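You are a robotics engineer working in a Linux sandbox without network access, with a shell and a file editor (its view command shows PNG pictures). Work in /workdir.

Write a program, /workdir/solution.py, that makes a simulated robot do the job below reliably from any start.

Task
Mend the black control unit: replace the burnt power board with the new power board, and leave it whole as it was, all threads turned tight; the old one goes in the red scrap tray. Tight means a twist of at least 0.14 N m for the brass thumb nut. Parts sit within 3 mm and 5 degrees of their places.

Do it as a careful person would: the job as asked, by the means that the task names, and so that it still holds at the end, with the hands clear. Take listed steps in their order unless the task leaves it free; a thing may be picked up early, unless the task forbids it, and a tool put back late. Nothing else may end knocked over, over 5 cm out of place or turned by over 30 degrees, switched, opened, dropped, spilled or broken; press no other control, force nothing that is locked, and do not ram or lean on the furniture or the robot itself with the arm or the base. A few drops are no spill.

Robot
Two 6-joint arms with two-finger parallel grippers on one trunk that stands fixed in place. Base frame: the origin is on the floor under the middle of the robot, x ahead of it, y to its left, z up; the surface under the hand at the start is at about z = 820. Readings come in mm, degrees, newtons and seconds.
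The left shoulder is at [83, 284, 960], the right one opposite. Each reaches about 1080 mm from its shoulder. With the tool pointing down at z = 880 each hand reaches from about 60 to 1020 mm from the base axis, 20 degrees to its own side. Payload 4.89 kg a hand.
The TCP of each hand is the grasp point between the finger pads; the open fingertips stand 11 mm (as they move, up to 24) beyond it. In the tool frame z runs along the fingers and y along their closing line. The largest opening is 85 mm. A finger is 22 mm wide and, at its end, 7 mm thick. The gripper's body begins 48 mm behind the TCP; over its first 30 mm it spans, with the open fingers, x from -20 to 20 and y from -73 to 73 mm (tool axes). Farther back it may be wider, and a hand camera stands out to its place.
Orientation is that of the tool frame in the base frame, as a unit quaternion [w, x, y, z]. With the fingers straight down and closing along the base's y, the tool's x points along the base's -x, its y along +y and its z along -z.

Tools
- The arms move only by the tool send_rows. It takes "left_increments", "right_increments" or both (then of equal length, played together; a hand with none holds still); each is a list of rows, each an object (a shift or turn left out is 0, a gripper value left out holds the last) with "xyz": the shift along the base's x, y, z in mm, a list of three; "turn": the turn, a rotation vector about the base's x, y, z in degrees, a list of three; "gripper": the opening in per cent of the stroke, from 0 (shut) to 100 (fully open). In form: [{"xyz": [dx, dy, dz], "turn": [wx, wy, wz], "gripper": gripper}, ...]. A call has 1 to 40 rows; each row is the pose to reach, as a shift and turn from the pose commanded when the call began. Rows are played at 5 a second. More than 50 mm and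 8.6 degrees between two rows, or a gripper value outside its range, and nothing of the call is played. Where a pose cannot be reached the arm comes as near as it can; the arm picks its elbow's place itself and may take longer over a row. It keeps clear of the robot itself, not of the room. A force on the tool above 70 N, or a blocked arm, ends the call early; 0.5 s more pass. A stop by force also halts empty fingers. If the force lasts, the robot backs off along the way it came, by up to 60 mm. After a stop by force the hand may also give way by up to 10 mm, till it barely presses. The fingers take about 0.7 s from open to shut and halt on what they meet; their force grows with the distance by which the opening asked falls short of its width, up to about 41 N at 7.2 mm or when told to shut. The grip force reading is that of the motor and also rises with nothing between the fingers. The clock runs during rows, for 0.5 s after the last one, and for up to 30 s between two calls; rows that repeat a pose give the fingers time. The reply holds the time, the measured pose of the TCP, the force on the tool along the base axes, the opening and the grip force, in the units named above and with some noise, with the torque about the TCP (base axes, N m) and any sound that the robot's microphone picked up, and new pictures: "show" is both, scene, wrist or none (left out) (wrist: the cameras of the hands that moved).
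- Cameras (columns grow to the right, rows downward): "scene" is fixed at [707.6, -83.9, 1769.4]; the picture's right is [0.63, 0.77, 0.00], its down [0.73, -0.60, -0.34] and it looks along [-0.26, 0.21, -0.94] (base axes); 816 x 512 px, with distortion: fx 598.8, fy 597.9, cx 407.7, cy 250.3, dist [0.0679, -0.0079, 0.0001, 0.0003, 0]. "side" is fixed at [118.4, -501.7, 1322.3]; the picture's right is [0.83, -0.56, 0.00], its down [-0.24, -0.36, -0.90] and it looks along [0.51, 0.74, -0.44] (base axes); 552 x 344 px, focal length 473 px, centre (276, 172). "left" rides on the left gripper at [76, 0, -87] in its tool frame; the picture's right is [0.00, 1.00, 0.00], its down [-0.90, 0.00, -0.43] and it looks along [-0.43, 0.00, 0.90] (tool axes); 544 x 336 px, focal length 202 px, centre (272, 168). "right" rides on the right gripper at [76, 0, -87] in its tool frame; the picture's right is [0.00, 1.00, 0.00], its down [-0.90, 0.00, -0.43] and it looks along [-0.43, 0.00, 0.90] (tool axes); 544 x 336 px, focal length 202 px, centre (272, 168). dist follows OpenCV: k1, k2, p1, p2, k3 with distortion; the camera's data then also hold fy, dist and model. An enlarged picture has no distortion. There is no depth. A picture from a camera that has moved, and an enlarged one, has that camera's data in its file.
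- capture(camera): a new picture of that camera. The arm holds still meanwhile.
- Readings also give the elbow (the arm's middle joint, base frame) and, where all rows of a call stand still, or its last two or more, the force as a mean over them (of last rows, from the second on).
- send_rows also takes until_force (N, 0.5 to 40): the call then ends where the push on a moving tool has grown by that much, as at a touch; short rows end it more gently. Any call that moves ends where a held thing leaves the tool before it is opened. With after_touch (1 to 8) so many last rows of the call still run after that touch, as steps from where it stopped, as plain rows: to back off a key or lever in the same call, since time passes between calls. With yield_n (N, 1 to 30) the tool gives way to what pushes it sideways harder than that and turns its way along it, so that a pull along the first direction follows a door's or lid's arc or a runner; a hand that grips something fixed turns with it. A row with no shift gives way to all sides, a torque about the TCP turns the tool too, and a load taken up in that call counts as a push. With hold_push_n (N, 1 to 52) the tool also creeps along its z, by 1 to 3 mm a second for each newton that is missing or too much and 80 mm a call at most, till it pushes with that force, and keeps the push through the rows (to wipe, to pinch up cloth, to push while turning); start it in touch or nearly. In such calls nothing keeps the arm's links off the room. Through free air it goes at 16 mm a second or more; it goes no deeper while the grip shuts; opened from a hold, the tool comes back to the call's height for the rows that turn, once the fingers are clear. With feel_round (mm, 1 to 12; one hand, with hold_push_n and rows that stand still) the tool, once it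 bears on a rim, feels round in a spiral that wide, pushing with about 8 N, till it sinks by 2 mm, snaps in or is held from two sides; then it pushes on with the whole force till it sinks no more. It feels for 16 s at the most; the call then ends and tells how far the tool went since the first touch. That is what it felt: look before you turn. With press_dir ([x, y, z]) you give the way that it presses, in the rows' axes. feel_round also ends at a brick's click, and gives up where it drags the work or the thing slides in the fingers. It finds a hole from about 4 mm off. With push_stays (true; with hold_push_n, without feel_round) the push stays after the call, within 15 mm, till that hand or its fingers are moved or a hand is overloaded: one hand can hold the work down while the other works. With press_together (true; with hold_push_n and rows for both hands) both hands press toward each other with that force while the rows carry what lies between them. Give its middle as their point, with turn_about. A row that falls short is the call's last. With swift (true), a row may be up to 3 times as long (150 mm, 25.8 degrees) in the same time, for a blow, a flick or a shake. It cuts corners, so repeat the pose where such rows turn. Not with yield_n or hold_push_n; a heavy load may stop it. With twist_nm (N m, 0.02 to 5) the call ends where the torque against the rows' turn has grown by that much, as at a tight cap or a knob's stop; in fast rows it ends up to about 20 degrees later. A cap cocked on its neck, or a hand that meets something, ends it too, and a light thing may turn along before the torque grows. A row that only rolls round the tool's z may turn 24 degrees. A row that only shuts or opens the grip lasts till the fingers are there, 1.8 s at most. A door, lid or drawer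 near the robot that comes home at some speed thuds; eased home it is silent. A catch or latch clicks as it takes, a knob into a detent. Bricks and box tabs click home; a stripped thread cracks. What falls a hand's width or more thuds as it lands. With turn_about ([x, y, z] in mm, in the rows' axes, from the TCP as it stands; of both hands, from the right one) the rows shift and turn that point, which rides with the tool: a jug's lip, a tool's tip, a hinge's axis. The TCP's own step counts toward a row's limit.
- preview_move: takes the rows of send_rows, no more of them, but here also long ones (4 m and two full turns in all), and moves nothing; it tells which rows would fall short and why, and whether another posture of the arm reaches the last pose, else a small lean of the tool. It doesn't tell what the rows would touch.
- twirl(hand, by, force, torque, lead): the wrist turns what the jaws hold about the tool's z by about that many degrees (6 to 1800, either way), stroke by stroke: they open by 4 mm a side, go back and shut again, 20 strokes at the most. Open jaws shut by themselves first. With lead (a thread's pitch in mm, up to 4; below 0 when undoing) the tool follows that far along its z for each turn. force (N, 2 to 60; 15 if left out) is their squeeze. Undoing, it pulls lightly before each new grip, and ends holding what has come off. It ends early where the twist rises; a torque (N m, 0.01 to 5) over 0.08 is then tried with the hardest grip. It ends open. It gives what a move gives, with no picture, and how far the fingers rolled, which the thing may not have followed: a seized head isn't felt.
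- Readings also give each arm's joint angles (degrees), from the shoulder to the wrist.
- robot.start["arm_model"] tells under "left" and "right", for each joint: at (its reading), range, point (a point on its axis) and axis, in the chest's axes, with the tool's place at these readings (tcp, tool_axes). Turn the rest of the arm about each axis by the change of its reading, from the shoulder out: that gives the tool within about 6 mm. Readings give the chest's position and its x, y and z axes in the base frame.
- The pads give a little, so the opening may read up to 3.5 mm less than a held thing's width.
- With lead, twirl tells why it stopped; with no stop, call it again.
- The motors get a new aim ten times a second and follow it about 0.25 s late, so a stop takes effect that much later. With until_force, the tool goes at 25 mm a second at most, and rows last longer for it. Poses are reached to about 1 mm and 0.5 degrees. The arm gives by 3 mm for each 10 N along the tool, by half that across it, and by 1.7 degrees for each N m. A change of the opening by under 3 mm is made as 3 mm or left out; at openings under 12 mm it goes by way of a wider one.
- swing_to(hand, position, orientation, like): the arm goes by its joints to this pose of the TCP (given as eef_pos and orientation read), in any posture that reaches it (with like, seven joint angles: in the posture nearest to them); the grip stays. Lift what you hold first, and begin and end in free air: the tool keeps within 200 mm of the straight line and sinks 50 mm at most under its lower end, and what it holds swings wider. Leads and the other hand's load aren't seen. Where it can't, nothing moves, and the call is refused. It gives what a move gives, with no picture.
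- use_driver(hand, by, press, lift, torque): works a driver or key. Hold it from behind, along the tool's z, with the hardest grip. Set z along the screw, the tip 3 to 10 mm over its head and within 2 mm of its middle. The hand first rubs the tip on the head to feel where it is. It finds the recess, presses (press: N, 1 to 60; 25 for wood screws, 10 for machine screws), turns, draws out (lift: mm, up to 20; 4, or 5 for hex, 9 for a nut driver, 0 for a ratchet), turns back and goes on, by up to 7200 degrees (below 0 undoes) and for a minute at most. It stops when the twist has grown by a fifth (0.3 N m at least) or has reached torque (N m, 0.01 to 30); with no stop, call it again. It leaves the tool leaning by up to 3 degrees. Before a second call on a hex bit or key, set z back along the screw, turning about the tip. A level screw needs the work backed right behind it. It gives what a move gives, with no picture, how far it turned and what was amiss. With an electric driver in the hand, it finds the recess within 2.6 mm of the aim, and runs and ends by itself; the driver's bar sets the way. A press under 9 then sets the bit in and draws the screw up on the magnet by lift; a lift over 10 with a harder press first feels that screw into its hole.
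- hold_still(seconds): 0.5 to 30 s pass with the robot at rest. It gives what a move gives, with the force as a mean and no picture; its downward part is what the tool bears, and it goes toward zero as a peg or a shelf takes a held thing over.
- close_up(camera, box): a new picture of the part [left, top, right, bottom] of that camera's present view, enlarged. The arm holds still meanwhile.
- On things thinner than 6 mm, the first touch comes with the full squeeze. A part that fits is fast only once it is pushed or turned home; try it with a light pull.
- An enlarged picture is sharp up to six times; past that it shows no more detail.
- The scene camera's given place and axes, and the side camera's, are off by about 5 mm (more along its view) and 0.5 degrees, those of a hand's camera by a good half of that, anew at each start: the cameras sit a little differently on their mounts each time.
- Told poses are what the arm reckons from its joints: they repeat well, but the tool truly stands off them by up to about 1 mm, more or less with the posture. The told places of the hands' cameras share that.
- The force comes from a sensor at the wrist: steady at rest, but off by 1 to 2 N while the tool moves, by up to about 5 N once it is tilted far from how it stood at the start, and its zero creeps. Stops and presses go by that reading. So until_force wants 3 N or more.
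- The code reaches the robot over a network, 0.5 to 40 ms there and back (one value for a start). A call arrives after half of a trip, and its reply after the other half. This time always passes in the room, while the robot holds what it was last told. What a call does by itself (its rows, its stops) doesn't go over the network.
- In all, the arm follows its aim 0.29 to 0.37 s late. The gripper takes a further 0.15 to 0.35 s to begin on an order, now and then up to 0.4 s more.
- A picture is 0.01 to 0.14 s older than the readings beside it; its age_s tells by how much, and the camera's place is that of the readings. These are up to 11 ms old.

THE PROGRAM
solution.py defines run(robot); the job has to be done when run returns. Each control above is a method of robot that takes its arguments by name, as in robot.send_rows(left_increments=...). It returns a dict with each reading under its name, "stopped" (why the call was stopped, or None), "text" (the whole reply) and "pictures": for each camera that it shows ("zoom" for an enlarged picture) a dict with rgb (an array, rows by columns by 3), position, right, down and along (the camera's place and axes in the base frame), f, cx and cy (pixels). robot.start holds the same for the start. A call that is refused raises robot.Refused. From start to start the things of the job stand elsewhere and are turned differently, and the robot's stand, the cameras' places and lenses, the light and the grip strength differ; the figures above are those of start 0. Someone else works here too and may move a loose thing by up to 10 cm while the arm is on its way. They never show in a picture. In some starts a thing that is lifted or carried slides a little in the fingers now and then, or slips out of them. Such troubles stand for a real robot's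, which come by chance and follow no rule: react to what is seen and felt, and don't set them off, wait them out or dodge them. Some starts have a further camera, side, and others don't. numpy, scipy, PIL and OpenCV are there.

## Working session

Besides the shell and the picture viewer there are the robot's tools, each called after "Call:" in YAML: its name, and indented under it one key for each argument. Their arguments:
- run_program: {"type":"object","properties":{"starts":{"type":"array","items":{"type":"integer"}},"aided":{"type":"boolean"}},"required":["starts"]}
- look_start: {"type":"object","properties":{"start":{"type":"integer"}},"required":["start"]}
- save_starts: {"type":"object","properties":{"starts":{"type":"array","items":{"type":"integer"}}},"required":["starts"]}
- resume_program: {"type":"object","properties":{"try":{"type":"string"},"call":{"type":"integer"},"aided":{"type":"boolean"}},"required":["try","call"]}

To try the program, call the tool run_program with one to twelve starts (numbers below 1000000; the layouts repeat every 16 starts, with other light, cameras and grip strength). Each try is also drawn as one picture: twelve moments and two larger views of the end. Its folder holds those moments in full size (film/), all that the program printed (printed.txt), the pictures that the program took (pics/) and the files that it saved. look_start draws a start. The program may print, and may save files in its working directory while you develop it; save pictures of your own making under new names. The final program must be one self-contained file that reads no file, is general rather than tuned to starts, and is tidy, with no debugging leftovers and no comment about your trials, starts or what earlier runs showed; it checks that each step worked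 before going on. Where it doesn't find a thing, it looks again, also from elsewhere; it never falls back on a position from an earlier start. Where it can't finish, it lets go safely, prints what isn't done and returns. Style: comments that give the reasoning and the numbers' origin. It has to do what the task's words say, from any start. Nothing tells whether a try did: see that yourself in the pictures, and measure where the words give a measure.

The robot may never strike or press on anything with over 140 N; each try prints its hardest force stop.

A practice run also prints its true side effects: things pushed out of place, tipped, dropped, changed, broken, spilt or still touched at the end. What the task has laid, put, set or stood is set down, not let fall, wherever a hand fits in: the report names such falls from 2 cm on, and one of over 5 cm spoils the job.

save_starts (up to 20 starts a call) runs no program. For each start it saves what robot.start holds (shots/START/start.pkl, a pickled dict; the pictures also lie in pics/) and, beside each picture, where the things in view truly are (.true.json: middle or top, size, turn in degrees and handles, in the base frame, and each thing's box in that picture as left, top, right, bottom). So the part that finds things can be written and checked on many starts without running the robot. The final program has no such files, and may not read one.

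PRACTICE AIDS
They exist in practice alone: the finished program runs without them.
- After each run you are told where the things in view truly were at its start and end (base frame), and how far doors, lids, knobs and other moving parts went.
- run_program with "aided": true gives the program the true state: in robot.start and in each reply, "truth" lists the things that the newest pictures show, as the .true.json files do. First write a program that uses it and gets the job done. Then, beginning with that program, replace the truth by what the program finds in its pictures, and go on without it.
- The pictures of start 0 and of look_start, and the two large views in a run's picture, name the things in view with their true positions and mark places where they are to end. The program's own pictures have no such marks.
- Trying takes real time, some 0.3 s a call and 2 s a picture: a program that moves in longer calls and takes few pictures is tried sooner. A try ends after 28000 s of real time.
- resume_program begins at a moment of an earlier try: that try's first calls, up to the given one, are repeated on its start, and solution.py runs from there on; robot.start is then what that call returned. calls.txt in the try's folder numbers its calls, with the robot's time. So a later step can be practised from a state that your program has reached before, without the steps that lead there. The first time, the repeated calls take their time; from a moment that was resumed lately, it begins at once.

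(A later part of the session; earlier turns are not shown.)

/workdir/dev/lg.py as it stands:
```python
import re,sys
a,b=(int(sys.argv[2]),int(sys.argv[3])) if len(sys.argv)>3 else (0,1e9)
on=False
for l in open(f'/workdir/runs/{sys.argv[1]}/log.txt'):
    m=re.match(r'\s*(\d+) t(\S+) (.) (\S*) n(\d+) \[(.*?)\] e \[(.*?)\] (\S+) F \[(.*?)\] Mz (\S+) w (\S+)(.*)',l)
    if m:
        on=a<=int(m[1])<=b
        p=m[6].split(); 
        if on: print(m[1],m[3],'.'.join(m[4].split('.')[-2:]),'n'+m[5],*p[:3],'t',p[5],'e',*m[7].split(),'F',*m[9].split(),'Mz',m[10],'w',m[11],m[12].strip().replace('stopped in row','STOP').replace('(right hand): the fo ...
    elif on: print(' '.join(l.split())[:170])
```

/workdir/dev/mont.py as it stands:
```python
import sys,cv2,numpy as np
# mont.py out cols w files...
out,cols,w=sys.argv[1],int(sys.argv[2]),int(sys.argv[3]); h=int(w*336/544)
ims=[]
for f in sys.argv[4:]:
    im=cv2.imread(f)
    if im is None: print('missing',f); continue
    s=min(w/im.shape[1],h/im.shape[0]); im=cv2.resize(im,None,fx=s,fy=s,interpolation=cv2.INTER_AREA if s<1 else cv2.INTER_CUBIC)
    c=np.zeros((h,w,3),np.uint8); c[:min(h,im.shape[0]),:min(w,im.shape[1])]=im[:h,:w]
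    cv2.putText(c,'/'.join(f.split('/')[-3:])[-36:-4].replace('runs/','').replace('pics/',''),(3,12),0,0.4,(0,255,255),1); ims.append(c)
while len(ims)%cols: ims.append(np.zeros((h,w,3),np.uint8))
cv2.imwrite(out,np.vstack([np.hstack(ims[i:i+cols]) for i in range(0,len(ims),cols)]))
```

Call:
run_program:
  starts: [16,18,19,22,25,28,29,31]

```text
start 16: the program ran to its end; ended at 432 s after 222 calls; force stops 0; side effects: none; picture: runs/018_start16/film.png
truly, at the start (base frame, mm): control unit case middle [671.0, 37.0, 850.0], turned -67.0 degrees; new power board middle [493.0, -34.0, 831.0], turned -34.0 degrees; control unit lid middle [668.0, 43.0, 870.0], turned -67.0 degrees; brass thumb nut middle [647.0, 91.0, 875.0], turned -67.0 degrees; brass thumb nut middle [689.0, -5.0, 875.0], turned -67.0 degrees; ctl scrap top [469.0, 194.0, 824.0], turned -47.0 degrees; steel parts dish middle [573.0, 290.0, 841.0], turned -45.0 degrees; soft paint brush middle [714.0, 361.0, 828.0], turned -37.0 degrees; smoky glass fuse middle [734.0, 186.0, 825.0], turned -59.0 degrees; clear glass fuse middle [716.0, 153.0, 825.0], turned -33.0 degrees; red scrap tray middle [469.0, 194.0, 831.0], turned -47.0 degrees; lab beaker middle [863.0, 340.0, 867.0], turned -45.0 degrees; wash bowl middle [753.0, 499.0, 854.0], turned -45.0 degrees; power lock switch middle [795.0, 115.0, 853.0], turned to -13.0 degrees (shut -13.0, open 13.0); throttle knob middle [829.0, 80.0, 860.0], turned to 0.0 degrees (shut 0.0, open 230.0); test throttle box middle [817.0, 89.0, 834.0], turned -45.0 degrees
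truly, at the end (base frame, mm): control unit case middle [672.0, 37.0, 850.0], turned -67.0 degrees; new power board middle [493.0, -34.0, 831.0], turned -35.0 degrees; control unit lid middle [860.0, -160.0, 829.0], turned -80.0 degrees; blue logic board middle [630.0, -125.0, 827.0], turned -80.0 degrees; brass thumb nut middle [599.0, 146.0, 828.0], turned -44.0 degrees; brass thumb nut middle [749.0, -138.0, 828.0], turned 44.0 degrees; burnt power board middle [469.0, 195.0, 835.0], turned -47.0 degrees; ctl scrap top [469.0, 194.0, 824.0], turned -47.0 degrees; red scrap tray middle [469.0, 194.0, 831.0], turned -47.0 degrees; clear glass fuse middle [716.0, 153.0, 825.0], turned -33.0 degrees; smoky glass fuse middle [734.0, 186.0, 825.0], turned -59.0 degrees; power lock switch middle [795.0, 115.0, 853.0], turned to -13.0 degrees (shut -13.0, open 13.0); steel parts dish middle [573.0, 290.0, 841.0], turned -45.0 degrees; test throttle box middle [817.0, 89.0, 834.0], turned -45.0 degrees; throttle knob middle [829.0, 80.0, 860.0], turned to 0.0 degrees (shut 0.0, open 230.0); throttle lead middle [905.0, 54.0, 827.0]
truly, parts that move: power lock switch turns from -13 (shut) to 13 (open) degrees: -13 at the start, -13 to -13 on the way, -13 at the end; throttle knob turns from 0 (shut) to 230 (open) degrees: 0 at the start, 0 to 0 on the way, 0 at the end
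Not done: the new power board is not in the fingers

start 18: the program ran to its end; ended at 752 s after 391 calls; force stops 0; side effects: none; picture: runs/018_start18/film.png
truly, at the start (base frame, mm): control unit case middle [562.0, -63.0, 850.0], turned 23.0 degrees; new power board middle [420.0, -5.0, 831.0], turned -144.0 degrees; control unit lid middle [556.0, -65.0, 870.0], turned 23.0 degrees; brass thumb nut middle [509.0, -85.0, 875.0], turned 23.0 degrees; brass thumb nut middle [604.0, -45.0, 875.0], turned 23.0 degrees; ctl scrap top [502.0, 99.0, 824.0], turned -45.0 degrees; steel parts dish middle [608.0, 184.0, 841.0], turned -45.0 degrees; red scrap tray middle [502.0, 99.0, 831.0], turned -45.0 degrees; soft paint brush middle [749.0, 255.0, 828.0], turned -37.0 degrees; clear glass fuse middle [751.0, 47.0, 825.0], turned -33.0 degrees; smoky glass fuse middle [770.0, 79.0, 825.0], turned -59.0 degrees; wash bowl middle [788.0, 393.0, 854.0], turned -45.0 degrees; power lock switch middle [830.0, 9.0, 853.0], turned to -13.0 degrees (shut -13.0, open 13.0); lab beaker middle [898.0, 234.0, 867.0], turned -45.0 degrees
truly, at the end (base frame, mm): control unit case middle [561.0, -66.0, 850.0], turned 22.0 degrees; new power board middle [555.0, -69.0, 835.0], turned 21.0 degrees; control unit lid middle [555.0, -69.0, 870.0], turned 22.0 degrees; brass thumb nut middle [507.0, -88.0, 875.0], turned 81.0 degrees; brass thumb nut middle [603.0, -49.0, 875.0], turned 49.0 degrees; burnt power board middle [504.0, 100.0, 835.0], turned -27.0 degrees; ctl scrap top [502.0, 99.0, 824.0], turned -45.0 degrees
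truly, parts that move: power lock switch turns from -13 (shut) to 13 (open) degrees: -13 at the start, -13 to -13 on the way, -13 at the end; throttle knob turns from 0 (shut) to 230 (open) degrees: 0 at the start, 0 to 0 on the way, 0 at the end

start 19: the program ran to its end; ended at 392 s after 212 calls; force stops 0; side effects: none; picture: runs/018_start19/film.png
truly, at the start (base frame, mm): control unit case middle [833.0, -84.0, 850.0], turned -65.0 degrees; new power board middle [786.0, 139.0, 831.0], turned -116.0 degrees; control unit lid middle [830.0, -78.0, 870.0], turned -65.0 degrees; brass thumb nut middle [808.0, -31.0, 875.0], turned -65.0 degrees; brass thumb nut middle [852.0, -125.0, 875.0], turned -65.0 degrees; ctl scrap top [900.0, 89.0, 824.0], turned -92.0 degrees
truly, at the end (base frame, mm): control unit case middle [833.0, -84.0, 850.0], turned -66.0 degrees; new power board middle [786.0, 139.0, 831.0], turned -116.0 degrees; control unit lid middle [932.0, -375.0, 829.0], turned -80.0 degrees; blue logic board middle [882.0, -520.0, 827.0], turned -100.0 degrees; brass thumb nut middle [908.0, -264.0, 828.0], turned -79.0 degrees; brass thumb nut middle [836.0, -279.0, 828.0], turned 58.0 degrees; burnt power board middle [831.0, -78.0, 835.0], turned -66.0 degrees; ctl scrap top [900.0, 89.0, 824.0], turned -92.0 degrees; red scrap tray middle [900.0, 89.0, 831.0], turned -92.0 degrees; clear glass fuse middle [1064.0, -99.0, 825.0], turned -78.0 degrees; steel parts dish middle [1060.0, 100.0, 841.0], turned -90.0 degrees; smoky glass fuse middle [1100.0, -89.0, 825.0], turned -104.0 degrees; power lock switch middle [1093.0, -182.0, 853.0], turned to -13.0 degrees (shut -13.0, open 13.0); test throttle box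 middle [1090.0, -215.0, 834.0], turned -90.0 degrees; throttle knob middle [1093.0, -230.0, 860.0], turned to 0.0 degrees (shut 0.0, open 230.0); soft paint brush middle [1210.0, 50.0, 828.0], turned -82.0 degrees
truly, parts that move: power lock switch turns from -13 (shut) to 13 (open) degrees: -13 at the start, -13 to -13 on the way, -13 at the end; throttle knob turns from 0 (shut) to 230 (open) degrees: 0 at the start, 0 to 0 on the way, 0 at the end
Not done: the scrap tray cannot be seen clearly

start 22: the program ran to its end; ended at 163 s after 92 calls; force stops 0; side effects: none; picture: runs/018_start22/film.png
truly, at the start (base frame, mm): control unit case middle [667.0, -107.0, 850.0], turned -60.0 degrees; new power board middle [437.0, -26.0, 831.0], turned 98.0 degrees; control unit lid middle [663.0, -102.0, 870.0], turned -60.0 degrees; brass thumb nut middle [637.0, -57.0, 875.0], turned -60.0 degrees; brass thumb nut middle [690.0, -147.0, 875.0], turned -60.0 degrees; ctl scrap top [509.0, 76.0, 824.0], turned -52.0 degrees; steel parts dish middle [608.0, 184.0, 841.0], turned -45.0 degrees; soft paint brush middle [750.0, 255.0, 828.0], turned -37.0 degrees; red scrap tray middle [509.0, 76.0, 831.0], turned -52.0 degrees; smoky glass fuse middle [770.0, 79.0, 825.0], turned -59.0 degrees; clear glass fuse middle [751.0, 46.0, 825.0], turned -33.0 degrees; wash bowl middle [788.0, 392.0, 854.0], turned -45.0 degrees; lab beaker middle [898.0, 233.0, 867.0], turned -45.0 degrees; power lock switch middle [830.0, 8.0, 853.0], turned to -13.0 degrees (shut -13.0, open 13.0); throttle knob middle [865.0, -26.0, 860.0], turned to 0.0 degrees (shut 0.0, open 230.0); test throttle box middle [852.0, -18.0, 834.0], turned -45.0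 degrees
truly, at the end (base frame, mm): control unit case middle [667.0, -107.0, 850.0], turned -60.0 degrees; new power board middle [437.0, -26.0, 831.0], turned 98.0 degrees; control unit lid middle [664.0, -101.0, 870.0], turned -60.0 degrees; brass thumb nut middle [638.0, -57.0, 875.0], turned -60.0 degrees; brass thumb nut middle [787.0, -90.0, 828.0], turned 61.0 degrees; ctl scrap top [509.0, 76.0, 824.0], turned -52.0 degrees; clear glass fuse middle [751.0, 46.0, 825.0], turned -33.0 degrees; red scrap tray middle [509.0, 76.0, 831.0], turned -52.0 degrees; smoky glass fuse middle [770.0, 79.0, 825.0], turned -59.0 degrees; power lock switch middle [830.0, 8.0, 853.0], turned to -13.0 degrees (shut -13.0, open 13.0); test throttle box middle [852.0, -18.0, 834.0], turned -45.0 degrees; throttle knob middle [865.0, -26.0, 860.0], turned to 0.0 degrees (shut 0.0, open 230.0); steel parts dish middle [608.0, 184.0, 841.0], turned -45.0 degrees; throttle lead middle [940.0, -53.0, 827.0]; spare motor controller middle [941.0, 49.0, 838.0], turned -45.0 degrees; soft paint brush middle [750.0, 255.0, 828.0], turned -37.0 degrees
truly, parts that move: power lock switch turns from -13 (shut) to 13 (open) degrees: -13 at the start, -13 to -13 on the way, -13 at the end; throttle knob turns from 0 (shut) to 230 (open) degrees: 0 at the start, 0 to 0 on the way, 0 at the end
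Not done: something was in the way of the fingers at the second thumb nut

start 25: the program ran to its end; ended at 740 s after 383 calls; force stops 0; side effects: none; picture: runs/018_start25/film.png
truly, at the start (base frame, mm): control unit case middle [747.0, -153.0, 850.0], turned -106.0 degrees; new power board middle [646.0, -1.0, 831.0], turned 38.0 degrees; control unit lid middle [749.0, -147.0, 870.0], turned -106.0 degrees; brass thumb nut middle [764.0, -97.0, 875.0], turned -106.0 degrees; brass thumb nut middle [735.0, -197.0, 875.0], turned -106.0 degrees; ctl scrap top [735.0, 141.0, 824.0], turned -96.0 degrees; red scrap tray middle [735.0, 141.0, 831.0], turned -96.0 degrees; throttle knob middle [943.0, -180.0, 860.0], turned to 0.0 degrees (shut 0.0, open 230.0); test throttle box middle [940.0, -165.0, 834.0], turned -90.0 degrees; power lock switch middle [943.0, -132.0, 853.0], turned to -13.0 degrees (shut -13.0, open 13.0); throttle lead middle [978.0, -252.0, 827.0]; steel parts dish middle [910.0, 150.0, 841.0], turned -90.0 degrees; clear glass fuse middle [914.0, -49.0, 825.0], turned -78.0 degrees
truly, at the end (base frame, mm): control unit case middle [746.0, -150.0, 850.0], turned -106.0 degrees; new power board middle [747.0, -144.0, 835.0], turned -105.0 degrees; control unit lid middle [748.0, -144.0, 870.0], turned -106.0 degrees; brass thumb nut middle [762.0, -94.0, 875.0], turned -77.0 degrees; brass thumb nut middle [733.0, -194.0, 875.0], turned -92.0 degrees; burnt power board middle [735.0, 141.0, 835.0], turned -78.0 degrees; ctl scrap top [735.0, 141.0, 824.0], turned -96.0 degrees
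truly, parts that move: throttle knob turns from 0 (shut) to 230 (open) degrees: 0 at the start, 0 to 0 on the way, 0 at the end; power lock switch turns from -13 (shut) to 13 (open) degrees: -13 at the start, -13 to -13 on the way, -13 at the end

start 28: the program ran to its end; ended at 130 s after 74 calls; force stops 0; side effects: none; picture: runs/018_start28/film.png
truly, at the start (base frame, mm): control unit case middle [905.0, -175.0, 850.0], turned -63.0 degrees; new power board middle [960.0, -21.0, 831.0], turned 6.0 degrees; control unit lid middle [902.0, -169.0, 870.0], turned -63.0 degrees; brass thumb nut middle [878.0, -123.0, 875.0], turned -63.0 degrees; brass thumb nut middle [926.0, -215.0, 875.0], turned -63.0 degrees; ctl scrap top [897.0, 141.0, 824.0], turned 81.0 degrees; red scrap tray middle [897.0, 141.0, 831.0], turned 81.0 degrees
truly, at the end (base frame, mm): control unit case middle [906.0, -175.0, 850.0], turned -63.0 degrees; new power board middle [960.0, -21.0, 831.0], turned 6.0 degrees; control unit lid middle [903.0, -169.0, 870.0], turned -63.0 degrees; brass thumb nut middle [879.0, -123.0, 875.0], turned -63.0 degrees; brass thumb nut middle [831.0, -275.0, 828.0], turned 74.0 degrees; ctl scrap top [897.0, 141.0, 824.0], turned 81.0 degrees; throttle knob middle [1143.0, -180.0, 860.0], turned to 0.0 degrees (shut 0.0, open 230.0); power lock switch middle [1143.0, -132.0, 853.0], turned to -13.0 degrees (shut -13.0, open 13.0); test throttle box middle [1140.0, -165.0, 834.0], turned -90.0 degrees; clear glass fuse middle [1114.0, -49.0, 825.0], turned -78.0 degrees; smoky glass fuse middle [1150.0, -39.0, 825.0], turned -104.0 degrees; throttle lead middle [1178.0, -252.0, 827.0]; red scrap tray middle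 [897.0, 141.0, 831.0], turned 81.0 degrees; spare motor controller middle [1250.0, -180.0, 838.0], turned -90.0 degrees; spare blue output wire middle [1230.0, -286.0, 828.0]; spare yellow output wire middle [1260.0, -286.0, 828.0]
truly, parts that move: throttle knob turns from 0 (shut) to 230 (open) degrees: 0 at the start, 0 to 0 on the way, 0 at the end; power lock switch turns from -13 (shut) to 13 (open) degrees: -13 at the start, -13 to -13 on the way, -13 at the end
Not done: no second hand can reach the lid to hold it down

start 29: the program ran to its end; ended at 323 s after 162 calls; force stops 0; side effects: ctl logic is still touched; picture: runs/018_start29/film.png
truly, at the start (base frame, mm): control unit case middle [745.0, 45.0, 850.0], turned -39.0 degrees; new power board middle [666.0, -29.0, 831.0], turned -20.0 degrees; control unit lid middle [740.0, 49.0, 870.0], turned -39.0 degrees; brass thumb nut middle [700.0, 82.0, 875.0], turned -39.0 degrees; brass thumb nut middle [781.0, 17.0, 875.0], turned -39.0 degrees; ctl scrap top [542.0, 112.0, 824.0], turned -15.0 degrees; steel parts dish middle [679.0, 255.0, 841.0], turned -45.0 degrees; red scrap tray middle [542.0, 112.0, 831.0], turned -15.0 degrees; soft paint brush middle [820.0, 325.0, 828.0], turned -37.0 degrees; wash bowl middle [859.0, 463.0, 854.0], turned -45.0 degrees
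truly, at the end (base frame, mm): control unit case middle [744.0, 45.0, 850.0], turned -39.0 degrees; new power board middle [666.0, -29.0, 831.0], turned -20.0 degrees; control unit lid middle [917.0, -199.0, 829.0], turned -60.0 degrees; blue logic board middle [739.0, 49.0, 909.0], turned -39.0 degrees; brass thumb nut middle [854.0, -106.0, 828.0], turned -44.0 degrees; brass thumb nut middle [795.0, -142.0, 828.0], turned 56.0 degrees; burnt power board middle [739.0, 49.0, 835.0], turned -39.0 degrees; ctl scrap top [542.0, 112.0, 824.0], turned -15.0 degrees; clear glass fuse middle [822.0, 117.0, 825.0], turned -33.0 degrees; smoky glass fuse middle [841.0, 150.0, 825.0], turned -59.0 degrees; power lock switch middle [901.0, 79.0, 853.0], turned to -13.0 degrees (shut -13.0, open 13.0); test throttle box middle [923.0, 53.0, 834.0], turned -45.0 degrees; throttle knob middle [936.0, 45.0, 860.0], turned to 0.0 degrees (shut 0.0, open 230.0); red scrap tray middle [542.0, 112.0, 831.0], turned -15.0 degrees; steel parts dish middle [679.0, 255.0, 841.0], turned -45.0 degrees; throttle lead middle [1011.0, 18.0, 827.0]
truly, parts that move: power lock switch turns from -13 (shut) to 13 (open) degrees: -13 at the start, -13 to -13 on the way, -13 at the end; throttle knob turns from 0 (shut) to 230 (open) degrees: 0 at the start, 0 to 0 on the way, 0 at the end
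Not done: there is no bare place within reach for the logic board

start 31: the program ran to its end; ended at 319 s after 158 calls; force stops 0; side effects: ctl logic is still touched; picture: runs/018_start31/film.png
truly, at the start (base frame, mm): control unit case middle [705.0, -73.0, 850.0], turned 28.0 degrees; new power board middle [558.0, -24.0, 831.0], turned -88.0 degrees; control unit lid middle [699.0, -76.0, 870.0], turned 28.0 degrees; brass thumb nut middle [653.0, -100.0, 875.0], turned 28.0 degrees; brass thumb nut middle [745.0, -51.0, 875.0], turned 28.0 degrees; ctl scrap top [467.0, 74.0, 824.0], turned -150.0 degrees; steel parts dish middle [643.0, 219.0, 841.0], turned -45.0 degrees; red scrap tray middle [467.0, 74.0, 831.0], turned -150.0 degrees; soft paint brush middle [785.0, 290.0, 828.0], turned -37.0 degrees; smoky glass fuse middle [805.0, 115.0, 825.0], turned -59.0 degrees; clear glass fuse middle [787.0, 82.0, 825.0], turned -33.0 degrees; wash bowl middle [824.0, 428.0, 854.0], turned -45.0 degrees
truly, at the end (base frame, mm): control unit case middle [704.0, -72.0, 850.0], turned 29.0 degrees; new power board middle [558.0, -24.0, 831.0], turned -88.0 degrees; control unit lid middle [875.0, -155.0, 829.0], turned 20.0 degrees; blue logic board middle [760.0, -149.0, 908.0], turned 78.0 degrees; brass thumb nut middle [662.0, 57.0, 828.0], turned 137.0 degrees; brass thumb nut middle [769.0, -222.0, 828.0], turned 135.0 degrees; burnt power board middle [698.0, -76.0, 835.0], turned 29.0 degrees; ctl scrap top [467.0, 74.0, 824.0], turned -150.0 degrees; throttle knob middle [900.0, 10.0, 860.0], turned to 0.0 degrees (shut 0.0, open 230.0); test throttle box middle [887.0, 18.0, 834.0], turned -45.0 degrees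; power lock switch middle [866.0, 44.0, 853.0], turned to -13.0 degrees (shut -13.0, open 13.0); clear glass fuse middle [787.0, 82.0, 825.0], turned -33.0 degrees; throttle lead middle [976.0, -17.0, 827.0]; smoky glass fuse middle [805.0, 115.0, 825.0], turned -59.0 degrees; spare blue output wire middle [1036.0, -4.0, 828.0]; spare motor controller middle [976.0, 85.0, 838.0], turned -45.0 degrees
truly, parts that move: power lock switch turns from -13 (shut) to 13 (open) degrees: -13 at the start, -13 to -13 on the way, -13 at the end; throttle knob turns from 0 (shut) to 230 (open) degrees: 0 at the start, 0 to 0 on the way, 0 at the end
Not done: the left arm did not get where it was sent (None)
```

```bash
cd /workdir; echo 16; python dev/lg.py 018_start16 212 222; echo 19; python dev/lg.py 018_start19 200 212; echo 22;  python dev/lg.py 018_start22 78 92; echo 31; python dev/lg.py 018_start31 152 158
```

```text
16
212 r travel.move n2 493.8 -34.3 932.3 t 117.3 e -0.1 -0.4 0.3 F -1.2 0.1 -0.5 Mz 0.0 w 85.2 
fit 213 fetch.find.confirm POWER q 0.90 [493.77 -33.88 819.69 -34.41 -0.02 -0.04] d [-0.17 -0.04 -0.23 0. -0.01 -0.02]
fit 213 fetch.find.confirm POWER q 0.62 [493.73 -33.84 819.5 145.57 0.02 0.06] d [ 0.05 -0.01 -0.19 -0.02 0. 0.02]
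214 r straddle.move n2 493.9 -34.2 932.3 t 117.3 e 0.1 -0.3 0.3 F -0.9 0.4 -0.7 Mz 0.01 w 30.4 
215 r straddle.feel n15 494.3 -34.1 869.4 t 117.3 e 0.5 -0.2 0.2 F -0.3 0.5 0.4 Mz 0.02 w 30.4 
216 r straddle.feel n8 494. -34.2 851. t 117.3 e 0.2 -0.3 -0.2 F -0.5 0.2 0.3 Mz 0.01 w 30.4 
217 r grasp.set_fingers n2 494. -34.3 851. t 117.3 e 0.2 -0.4 -0.2 F -0.5 0.4 0.5 Mz 0.02 w 18.8 
fit 218 fetch.grasp.seeming_grip POWER q 0.70 [493.6 -34.21 820.46 -34.55 -0.23 -0.11] d [-1.53 0.42 0.58 -0.21 -0.15 0.01]
219 r lift.move n7 494.1 -34.3 877.3 t 117.3 e 0.3 -0.4 -8.9 F -0.6 0.6 -0.8 Mz -0.01 w 0.0 STOP 5 (right hand): the held thing left the tool;
220 r lift.move n3 494. -34.4 886.5 t 117.3 e 0.2 -0.5 0.3 F -1.1 0.3 -1.4 Mz 0.0 w 0.0 
221 r check_hold.set_fingers n2 494. -34.4 886.5 t 117.3 e 0.2 -0.5 0.3 F -1.1 0.4 -1. Mz -0.01 w 32.0 
222 r rise.move n3 493.5 -34.3 932.3 t 117.3 e -0.3 -0.4 0.3 F 0.1 0.6 -1.1 Mz 0.0 w 32.0 
wall 763.3374195098877
19
201 r travel.move n2 836. -10.4 969.9 t 0.4 e 0.3 -0.3 -0.1 F -0.7 0.6 0. Mz -0.02 w 84.8 
fit 202 scrap.find.confirm TRAY q 0.30 [898.71 89.15 819.75 86.68 0. 0. ] d [ 8.02 -1.27 0.01 -0.79 -0. -0. ]
fit 202 scrap.find.confirm TRAY q 0.30 [895.69 85.38 823.29 88.47 0.22 -2.12] d [ 4.12 1.58 3.55 0.99 0.22 -2.13]
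seek 203 819.7371595849987 [(0.71, array([ 906.58, 66.69, -176. ]))]
fit 204 find.sight.confirm TRAY q 0.00 [906.66 65.57 819.74 3.82 -0. 0. ] d [-0. -1.12 -0. -0.18 -0. 0. ]
fit 204 find.sight.confirm TRAY q 0.00 [906.73 64.51 817.72 3.81 -0.43 0.12] d [-0. -2.19 -2.01 -0.19 -0.43 0.12]
seek 205 819.7371595849987 [(0.9, array([896.58, 83.69, 88. ]))]
fit 206 search.sight.confirm TRAY q 0.80 [897.1 81.2 819.69 87.49 0. 0. ] d [-2.47 -0.6 -0.05 -0.51 0. 0. ]
207 r travel.move n2 836. -10.3 969.9 t 0.4 e 0.3 -0.2 -0.1 F -0.8 0.4 0.4 Mz -0.01 w 84.8 
fit 208 scrap.find.confirm TRAY q 0.30 [899.76 89.87 819.7 88.07 0. 0. ] d [ 8.78 -2.28 0.02 0.58 -0. -0. ]
fit 208 scrap.find.confirm TRAY q 0.30 [896.28 85.42 824.01 88.99 0.79 -1.09] d [ 4.18 1. 4.33 1.5 0.78 -1.09]
seek 209 819.6871532023009 [(0.71, array([ 906.6, 66.7, -176. ]))]
fit 210 find.sight.confirm TRAY q 0.00 [906.78 63.83 819.68 3.66 -0. 0. ] d [-0.02 -2.87 -0. -0.34 -0. 0. ]
fit 210 find.sight.confirm TRAY q 0.00 [906.68 64.81 817.9 3.91 -0.4 0.07] d [-0.05 -1.89 -1.78 -0.09 -0.4 0.07]
seek 211 819.6871532023009 [(0.9, array([896.6, 83.7, 88. ]))]
fit 212 search.sight.confirm TRAY q 0.80 [897.1 81.19 819.64 87.51 0. 0. ] d [-2.49 -0.58 -0.05 -0.49 0. 0. ]
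wall 686.5609328746796
22
78 l settle.move n2 719. -117.9 895.4 t -89.5 e -0.7 0.1 -0.6 F 0.3 0.4 1.4 Mz -0.05 w 0.0 
79 l holding.feel n11 719.1 -118. 891. t -89.5 e -0.6 -0. 13. F -0.2 -0.1 2. Mz 0.01 w 0.0 STOP 6 (left hand): the force on the tool changed
80 l unscrew.holding n3 719.2 -117.9 890.7 t -89.6 e 0.1 0.1 4. F -1.5 0.5 9.4 Mz -0.04 w 0.0 
81 l unscrew.holding n3 719.2 -117.9 890.6 t -89.6 e 0.1 0.1 6. F -2.5 0.4 13.9 Mz -0.06 w 0.0 
82 l unscrew.holding n3 719.3 -117.8 890.5 t -89.7 e 0.2 0.2 6.7 F -3. 1.1 16.2 Mz -0.04 w 0.0 
fit 83 remove_nut.unscrew.confirm UNIT q 0.59 [ 663.47 -101.15 819.66 -59.65 0. 0.03] d [ 0.12 -0.45 -0.05 0.02 -0. -0.01]
fit 83 remove_nut.unscrew.confirm UNIT q 0.59 [ 663.35 -101.25 819.56 -59.66 -0.21 -0.01] d [ 0.14 -0.61 -0.15 0.02 -0.22 -0.04]
84 r straddle.move n2 637.2 -56.3 932.2 t -111.3 e -0.1 -0.1 0.2 F 0.4 0. 0.4 Mz 0.02 w 31.9 
85 r straddle.feel n6 637.3 -56.7 915.5 t -111.3 e -0. -0.5 -0.1 F -0.3 0.2 0.2 Mz 0.02 w 31.6 
86 r straddle.feel n8 637.3 -55.9 905.9 t -111.2 e -0. 0.3 8.3 F -0.5 0.6 0. Mz 0.04 w 31.6 STOP 5 d
87 r rise.move n3 638.2 -56.7 931.7 t -111.2 e 0.9 -0.8 -0.3 F 0.2 0.1 -0.7 Mz 0.01 w 31.9 
88 l holding.move n4 720.7 -117.5 902.4 t -89.5 e 1. 0.5 6.4 F -1. -0.6 0.4 Mz 0.01 w 0.0 
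89 l holding.move n3 719.1 -118.9 896. t -89.5 e -0.6 -0.9 -0. F -1.1 0.4 1.3 Mz 0.08 w 0.0 
90 l holding.move n3 745.7 -71.3 956.2 t -93.3 e -0.6 0.1 0.1 F -0.7 0.2 1.5 Mz 0.02 w 0.0 
91 l holding.move n4 805.3 32.5 955.8 t -101.6 e -0.4 -0.3 -0.3 F -0.3 0.7 0.8 Mz 0.03 w 0.0 
92 l rest.move n15 398.9 419. 1169.5 t -0.2 e -1. -1. -0.4 F -0.5 0.3 0.1 Mz 0.0 w 0.0 
wall 340.238290309906
31
152 r holding.move n3 609.5 -125.4 952.9 t 13.2 e -0.4 -0.4 -0.2 F 1.6 0.9 0.9 Mz 0.08 w 74.4 
153 r rest.move n11 400.2 -420. 1170.3 t 0. e -0.1 0. 0.2 F 0.8 0.1 0. Mz 0.01 w 74.4 
154 l lift.move n7 698.7 -75.7 916.7 t -122.1 e 0.2 -0.4 -0.7 F 0.3 0. -0.3 Mz -0.01 w 17.9 
155 l rise.move n2 698.5 -75.5 931.5 t -122.1 e -0. -0.2 -0.5 F -0.2 0.5 -1. Mz -0.01 w 17.9 
156 l travel.move n8 758.5 -146.5 930.4 t -73.6 e -140.5 162.5 -1.6 F 0.4 0.2 0. Mz 0.01 w 17.9 left hand out of reach, approached as far as the arm can: ro
157 l travel.move n6 759.4 -147.5 930. t -72.5 e -139.6 161.5 -2. F 0. 0.4 0.3 Mz 0.0 w 17.9 left hand out of reach, approached as far as the arm can: ro
158 l travel.move n6 760.3 -148.7 929.9 t -71.1 e -138.7 160.3 -2.1 F -0.2 0.6 0.3 Mz 0.01 w 17.9 left hand out of reach, approached as far as the arm can: ro
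wall 605.3592290878296
```

```bash
cd /workdir; grep -h -E "^ +(regard|inserted|felt|twists)" runs/018_start18/log.txt | tr -s ' ' | cut -c1-150; echo;  grep -h -E "^ +(regard|inserted|felt|twists)" runs/018_start25/log.txt | tr -s ' ' | cut -c1-150; grep -h -E "^ +regard" runs/018_start{16,19,22,28,29,31}/log.txt | awk -F'across' '$2+0>0.5' | tr -s ' '; grep wall runs/018_start*/log.txt
```

```text
 regard first thumb nut [-1.03 -0.12 1.3 ] across 0.14 turn [-0.56 2.78 -0.01]
 regard second thumb nut [-0.91 0.13 1.72] across 0.31 turn [-0.78 0.67 -0.02]
 regard lid [-0.01 -0.05 0.05] across 0.05 turn [-0.01 -0.03 0. ]
 regard logic board [-0.07 0.02 0.73] across 0.34 turn [-0.1 -0.26 -0.02]
 regard burnt power board [ 0.23 -0.04 -0.04] across 0.17 turn [ 0.02 0.06 -0.06]
 regard new power board [ 0.14 0.01 -0.06] across 0.08 turn [ 0.06 -0.06 -0.05]
 regard new power board [ 0.33 -0.1 -0.56] across 0.10 turn [0.3 0.4 0.09]
 inserted new power board -0.19890080679056155
 regard logic board [ 0.42 -0.1 -0.71] across 0.11 turn [ 0.1 0.57 -0.01]
 inserted logic board 0.9515185179431
 regard lid [ 0.05 -0.02 0.02] across 0.06 turn [-0.03 -0.03 0.06]
 inserted lid 0.42509114600159137
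 regard first thumb nut [-0.12 0. 0.09] across 0.04 turn [-0.31 -0.08 0. ]
 inserted first thumb nut 4.464329226809468
 twists [0.07 0.08 0.08 0.08 0.09 0.09 0.32]
 regard second thumb nut [-0.01 -0.02 -0.01] across 0.02 turn [ 0.55 -0.12 -0.02]
 inserted second thumb nut 5.100573694313198
 twists [0.04 0.05 0.05 0.05 0.05 0.18 0.33]

 regard first thumb nut [-0.79 0.08 2.1 ] across 0.60 turn [-1.14 -0.6 -0.05]
 regard second thumb nut [-1. -0.07 1.9 ] across 0.32 turn [-0.18 -0.82 0.01]
 regard lid [-0.22 0.07 0.37] across 0.08 turn [-0.15 -0.09 0.02]
 regard logic board [-0.16 -0.05 0.61] across 0.21 turn [-0.09 -0.54 -0.05]
 regard burnt power board [ 0.36 0.12 -0.15] across 0.24 turn [-0.19 0.07 -0.16]
 regard new power board [ 0.25 -0.12 -0.27] across 0.13 turn [0.28 0.13 0.1 ]
 inserted new power board -0.2369219948037653
 regard logic board [ 0.34 0. -0.51] across 0.01 turn [0.24 0.4 0.01]
 inserted logic board 0.6402599471978192
 regard lid [ 0.93 0.04 -0.17] across 0.68 turn [ 0.22 -0.37 -0.04]
 inserted lid -0.5808108747777396
 regard first thumb nut [-0.23 0. 0.35] across 0.02 turn [ 0.09 -0.43 -0. ]
 inserted first thumb nut 4.299070435194267
 twists [0.06 0.07 0.04 0.04 0.2 0.17 0.09 0.04 0.02 0.03 0.18 0.31]
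 regard second thumb nut [-0.51 -0.06 0.58] across 0.09 turn [ 0.59 -0.31 0.01]
 inserted second thumb nut 5.067921704889159
 twists [ 0.04 0.03 -0.01 0.02 0.07 0.19 0.07 0.12 0.27]
 regard first thumb nut [-0.84 -0.03 2.61] across 0.87 turn [-0.09 2.11 -0.01]
 regard second thumb nut [ 0.26 -0.07 1.25] across 0.96 turn [-0.03 2.24 0.01]
 regard lid [-1.7 -0.09 0.59] across 1.09 turn [0.05 0.58 0.06]
 regard first thumb nut [-1.26 0.01 0.61] across 0.66 turn [-0.17 2.01 -0.01]
 regard first thumb nut [ 1.52 -0.02 -0.25] across 1.08 turn [-0.65 -0.64 -0.03]
 regard first thumb nut [-0.07 -0.05 2.23] across 1.26 turn [ 0.08 0.76 -0. ]
 regard first thumb nut [-1.44 -0.09 0.63] across 0.79 turn [-0.37 1.93 0. ]
runs/018_start16/log.txt:wall 763.3374195098877
runs/018_start18/log.txt:wall 1071.4235796928406
runs/018_start19/log.txt:wall 686.5609328746796
runs/018_start22/log.txt:wall 340.238290309906
runs/018_start25/log.txt:wall 1087.6862092018127
runs/018_start28/log.txt:wall 325.87467551231384
runs/018_start29/log.txt:wall 648.5126204490662
runs/018_start31/log.txt:wall 605.3592290878296
```

```bash
cd /workdir; python dev/mont.py /tmp/a.png 2 640 $(ls runs/018_start22/film/* | tail -3 | head -1) $(ls runs/018_start22/pics/*zoom.png | tail -1) $(ls runs/018_start29/film/* | tail -1) $(ls runs/018_start19/film/* | tail -1); ls runs/018_start22/film
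```

```text
00_0s.png
01_12s.png
02_24s.png
03_35s.png
04_49s.png
05_66s.png
06_83s.png
07_101s.png
08_117s.png
09_134s.png
10_148s.png
11_163s.png
```

View /tmp/a.png

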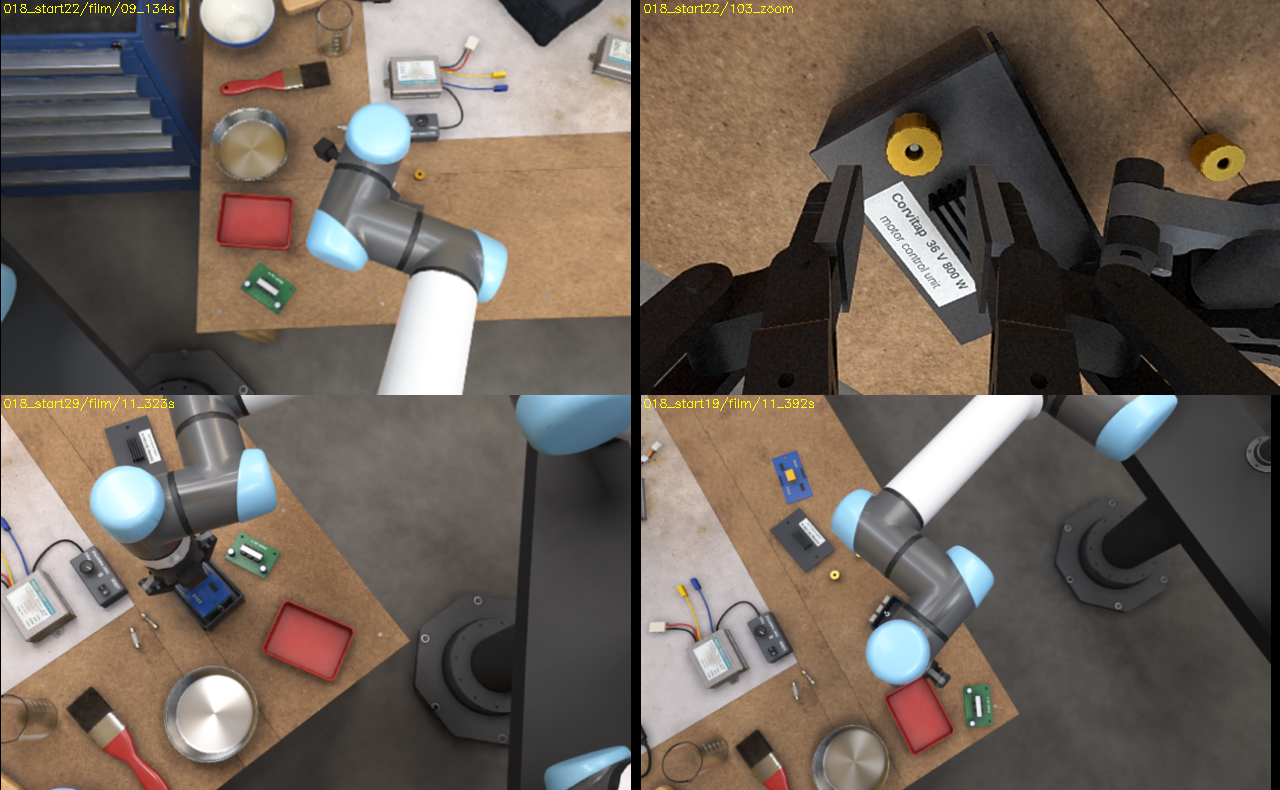

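```bash
cd /workdir; for s in 18 25 29 31; do grep -h "holding.feel" runs/018_start$s/log.txt | sed -E 's/.* ([lr]) ([a-z_]*)\.holding.feel n[0-9]+ \[(.*)\] e \[([^]]*)\].*/\1 \2 \3 e \4/' | tr -s ' '; done; grep -h -i "crack\|heard" runs/018_*/log.txt | sed -E 's/.*(heard.*)/\1/' | sort | uniq -c; python dev/lg.py 018_start18 128 140 | cut -c1-120; grep -h -E "set_down.lower.feel" runs/018_start{18,25}/log.txt | grep stopped | sed -E 's/.* e \[([^]]*)\].*/\1/' | tr '\n' ';'
```

```text
l unscrew 492.7 -58.4 888.1 15.7 -37.1 148.8 e 0.3 -0.2 8.2
l unscrew 595.9 -14. 886.7 -30.8 39.6 155.7 e -0.2 -1.9 8.4
l remove_logic 601. -47.1 882.1 -19.8 46.2 -126.7 e 0. 0.1 7.1
l screw_down 492.3 -61.3 888.2 15.2 -36.7 149. e 0.7 -0.4 8.3
l screw_down 595.5 -15.6 886.5 -30.5 39.6 155.1 e 0.3 -0.1 8.5
l unscrew 733. -83.4 887.9 -40.4 1.1 26.2 e -0.1 0.2 8. 
l unscrew 696.5 -186.4 886.4 11.5 -48.4 137.8 e 0.2 -0.2 8.3
l remove_logic 761.8 -101.4 881.9 -48.2 14. -78.1 e -0.3 -0.7 6.6
l screw_down 793.6 -98. 886.6 -48.4 13.1 10.9 e -0.2 -0.4 7.8
l screw_down 695.2 -183.1 886.1 11.4 -49. 138. e 0.1 0.3 8.2
l unscrew 724. 114. 890.2 -45.5 20.7 -100. e -0.6 0.4 11.8
l unscrew 799.6 51.6 891.7 -36.3 16.2 -97.2 e 0. 0.2 11.6
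l remove_logic 702.5 77.5 881.2 -31.1 -39.6 -20.6 e -0.3 -0.3 5.7
l unscrew 633.3 -74.6 888.3 19.1 -35.3 149.1 e -0.6 0. 8.5
l unscrew 728.7 -17.5 888.5 -34.3 20.5 -7.1 e -0.7 0. 8.6
r remove_logic 656.6 -98.4 881.8 24.3 -43.7 12.2 e -0.1 0.4 6.7
      6 heard: pop
      2 heard: snap
128 r travel.move n8 556.7 -66.1 932.1 t 0. e 0.3 -0. 0.1 F 0.1 0.5 -0.1 Mz 0.02 w 85.2 
fit 129 find_case.find.confirm CASE q 0.88 [556.86 -65.99 819.98 23.15 0.03 -0.01] d [ 0.5 -0.16 0.28 0.18 0. -0.03]
130 r travel.move n2 556.8 -66.1 932.1 t 0.5 e -0.1 -0.1 0.1 F 0. 0.6 -0.1 Mz 0.01 w 85.2 
131 r straddle.move n2 556.8 -66.1 932.2 t 0.5 e -0.1 -0.1 0.2 F -0.1 0.4 0.1 Mz 0.02 w 29.1 
132 r straddle.feel n10 556.8 -66.1 894.3 t 0.5 e -0.1 -0.1 0. F -0.6 0.5 -0.5 Mz 0.05 w 29.1 
133 r straddle.feel n8 556.9 -66.1 876. t 0.5 e 0. -0.1 -0.3 F -0.8 0.5 -0.3 Mz 0.01 w 29.1 
134 r grasp.set_fingers n2 556.9 -66.1 876. t 0.5 e 0. -0.1 -0.3 F -0.9 0.7 -0.1 Mz 0.01 w 18.0 
fit 135 remove_logic.grasp.seeming_grip LOGIC q 0.66 [556.88 -66.18 847.81 23.06 -0.1 0.26] d [-0.2 -0.33 0.33 -0.04 -0.
136 l holding.move n16 650.2 -25.5 952.6 t -130.4 e -0.1 0.6 -0.4 F 1.1 -0.6 -0.3 Mz 0.02 w 73.5 
137 l holding.move n3 600.9 -46.5 893.4 t -127. e -0.1 0.7 0.4 F 1.1 -0.3 -0.6 Mz 0.06 w 73.5 
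138 l settle.move n2 600.9 -46.4 893.5 t -127. e -0.1 0.8 0.5 F 0.8 -0.2 -0.6 Mz 0.09 w 73.5 
139 l settle.move n2 601.2 -47.2 892.2 t -126.7 e 0.2 -0. -0.8 F 0.9 0.2 -0.7 Mz 0.12 w 73.5 
140 l settle.move n2 601.1 -47.4 893.4 t -126.7 e 0.1 -0.2 0.4 F 1.4 -0.1 -0.6 Mz 0.07 w 73.5 
0.1 0.4 6.3; 0.5 -0.1  7. ;0.6 0.1 5.8;-0.4 -0.5  6.6;-0.3 -0.4 10.4;-0.3 -0.   6.2;1.  0.  7.2; 0.2 -0.   7.5;0.1 0.2 7.2;-0.1  0.1  6.8;0.  0.  5.6;
```

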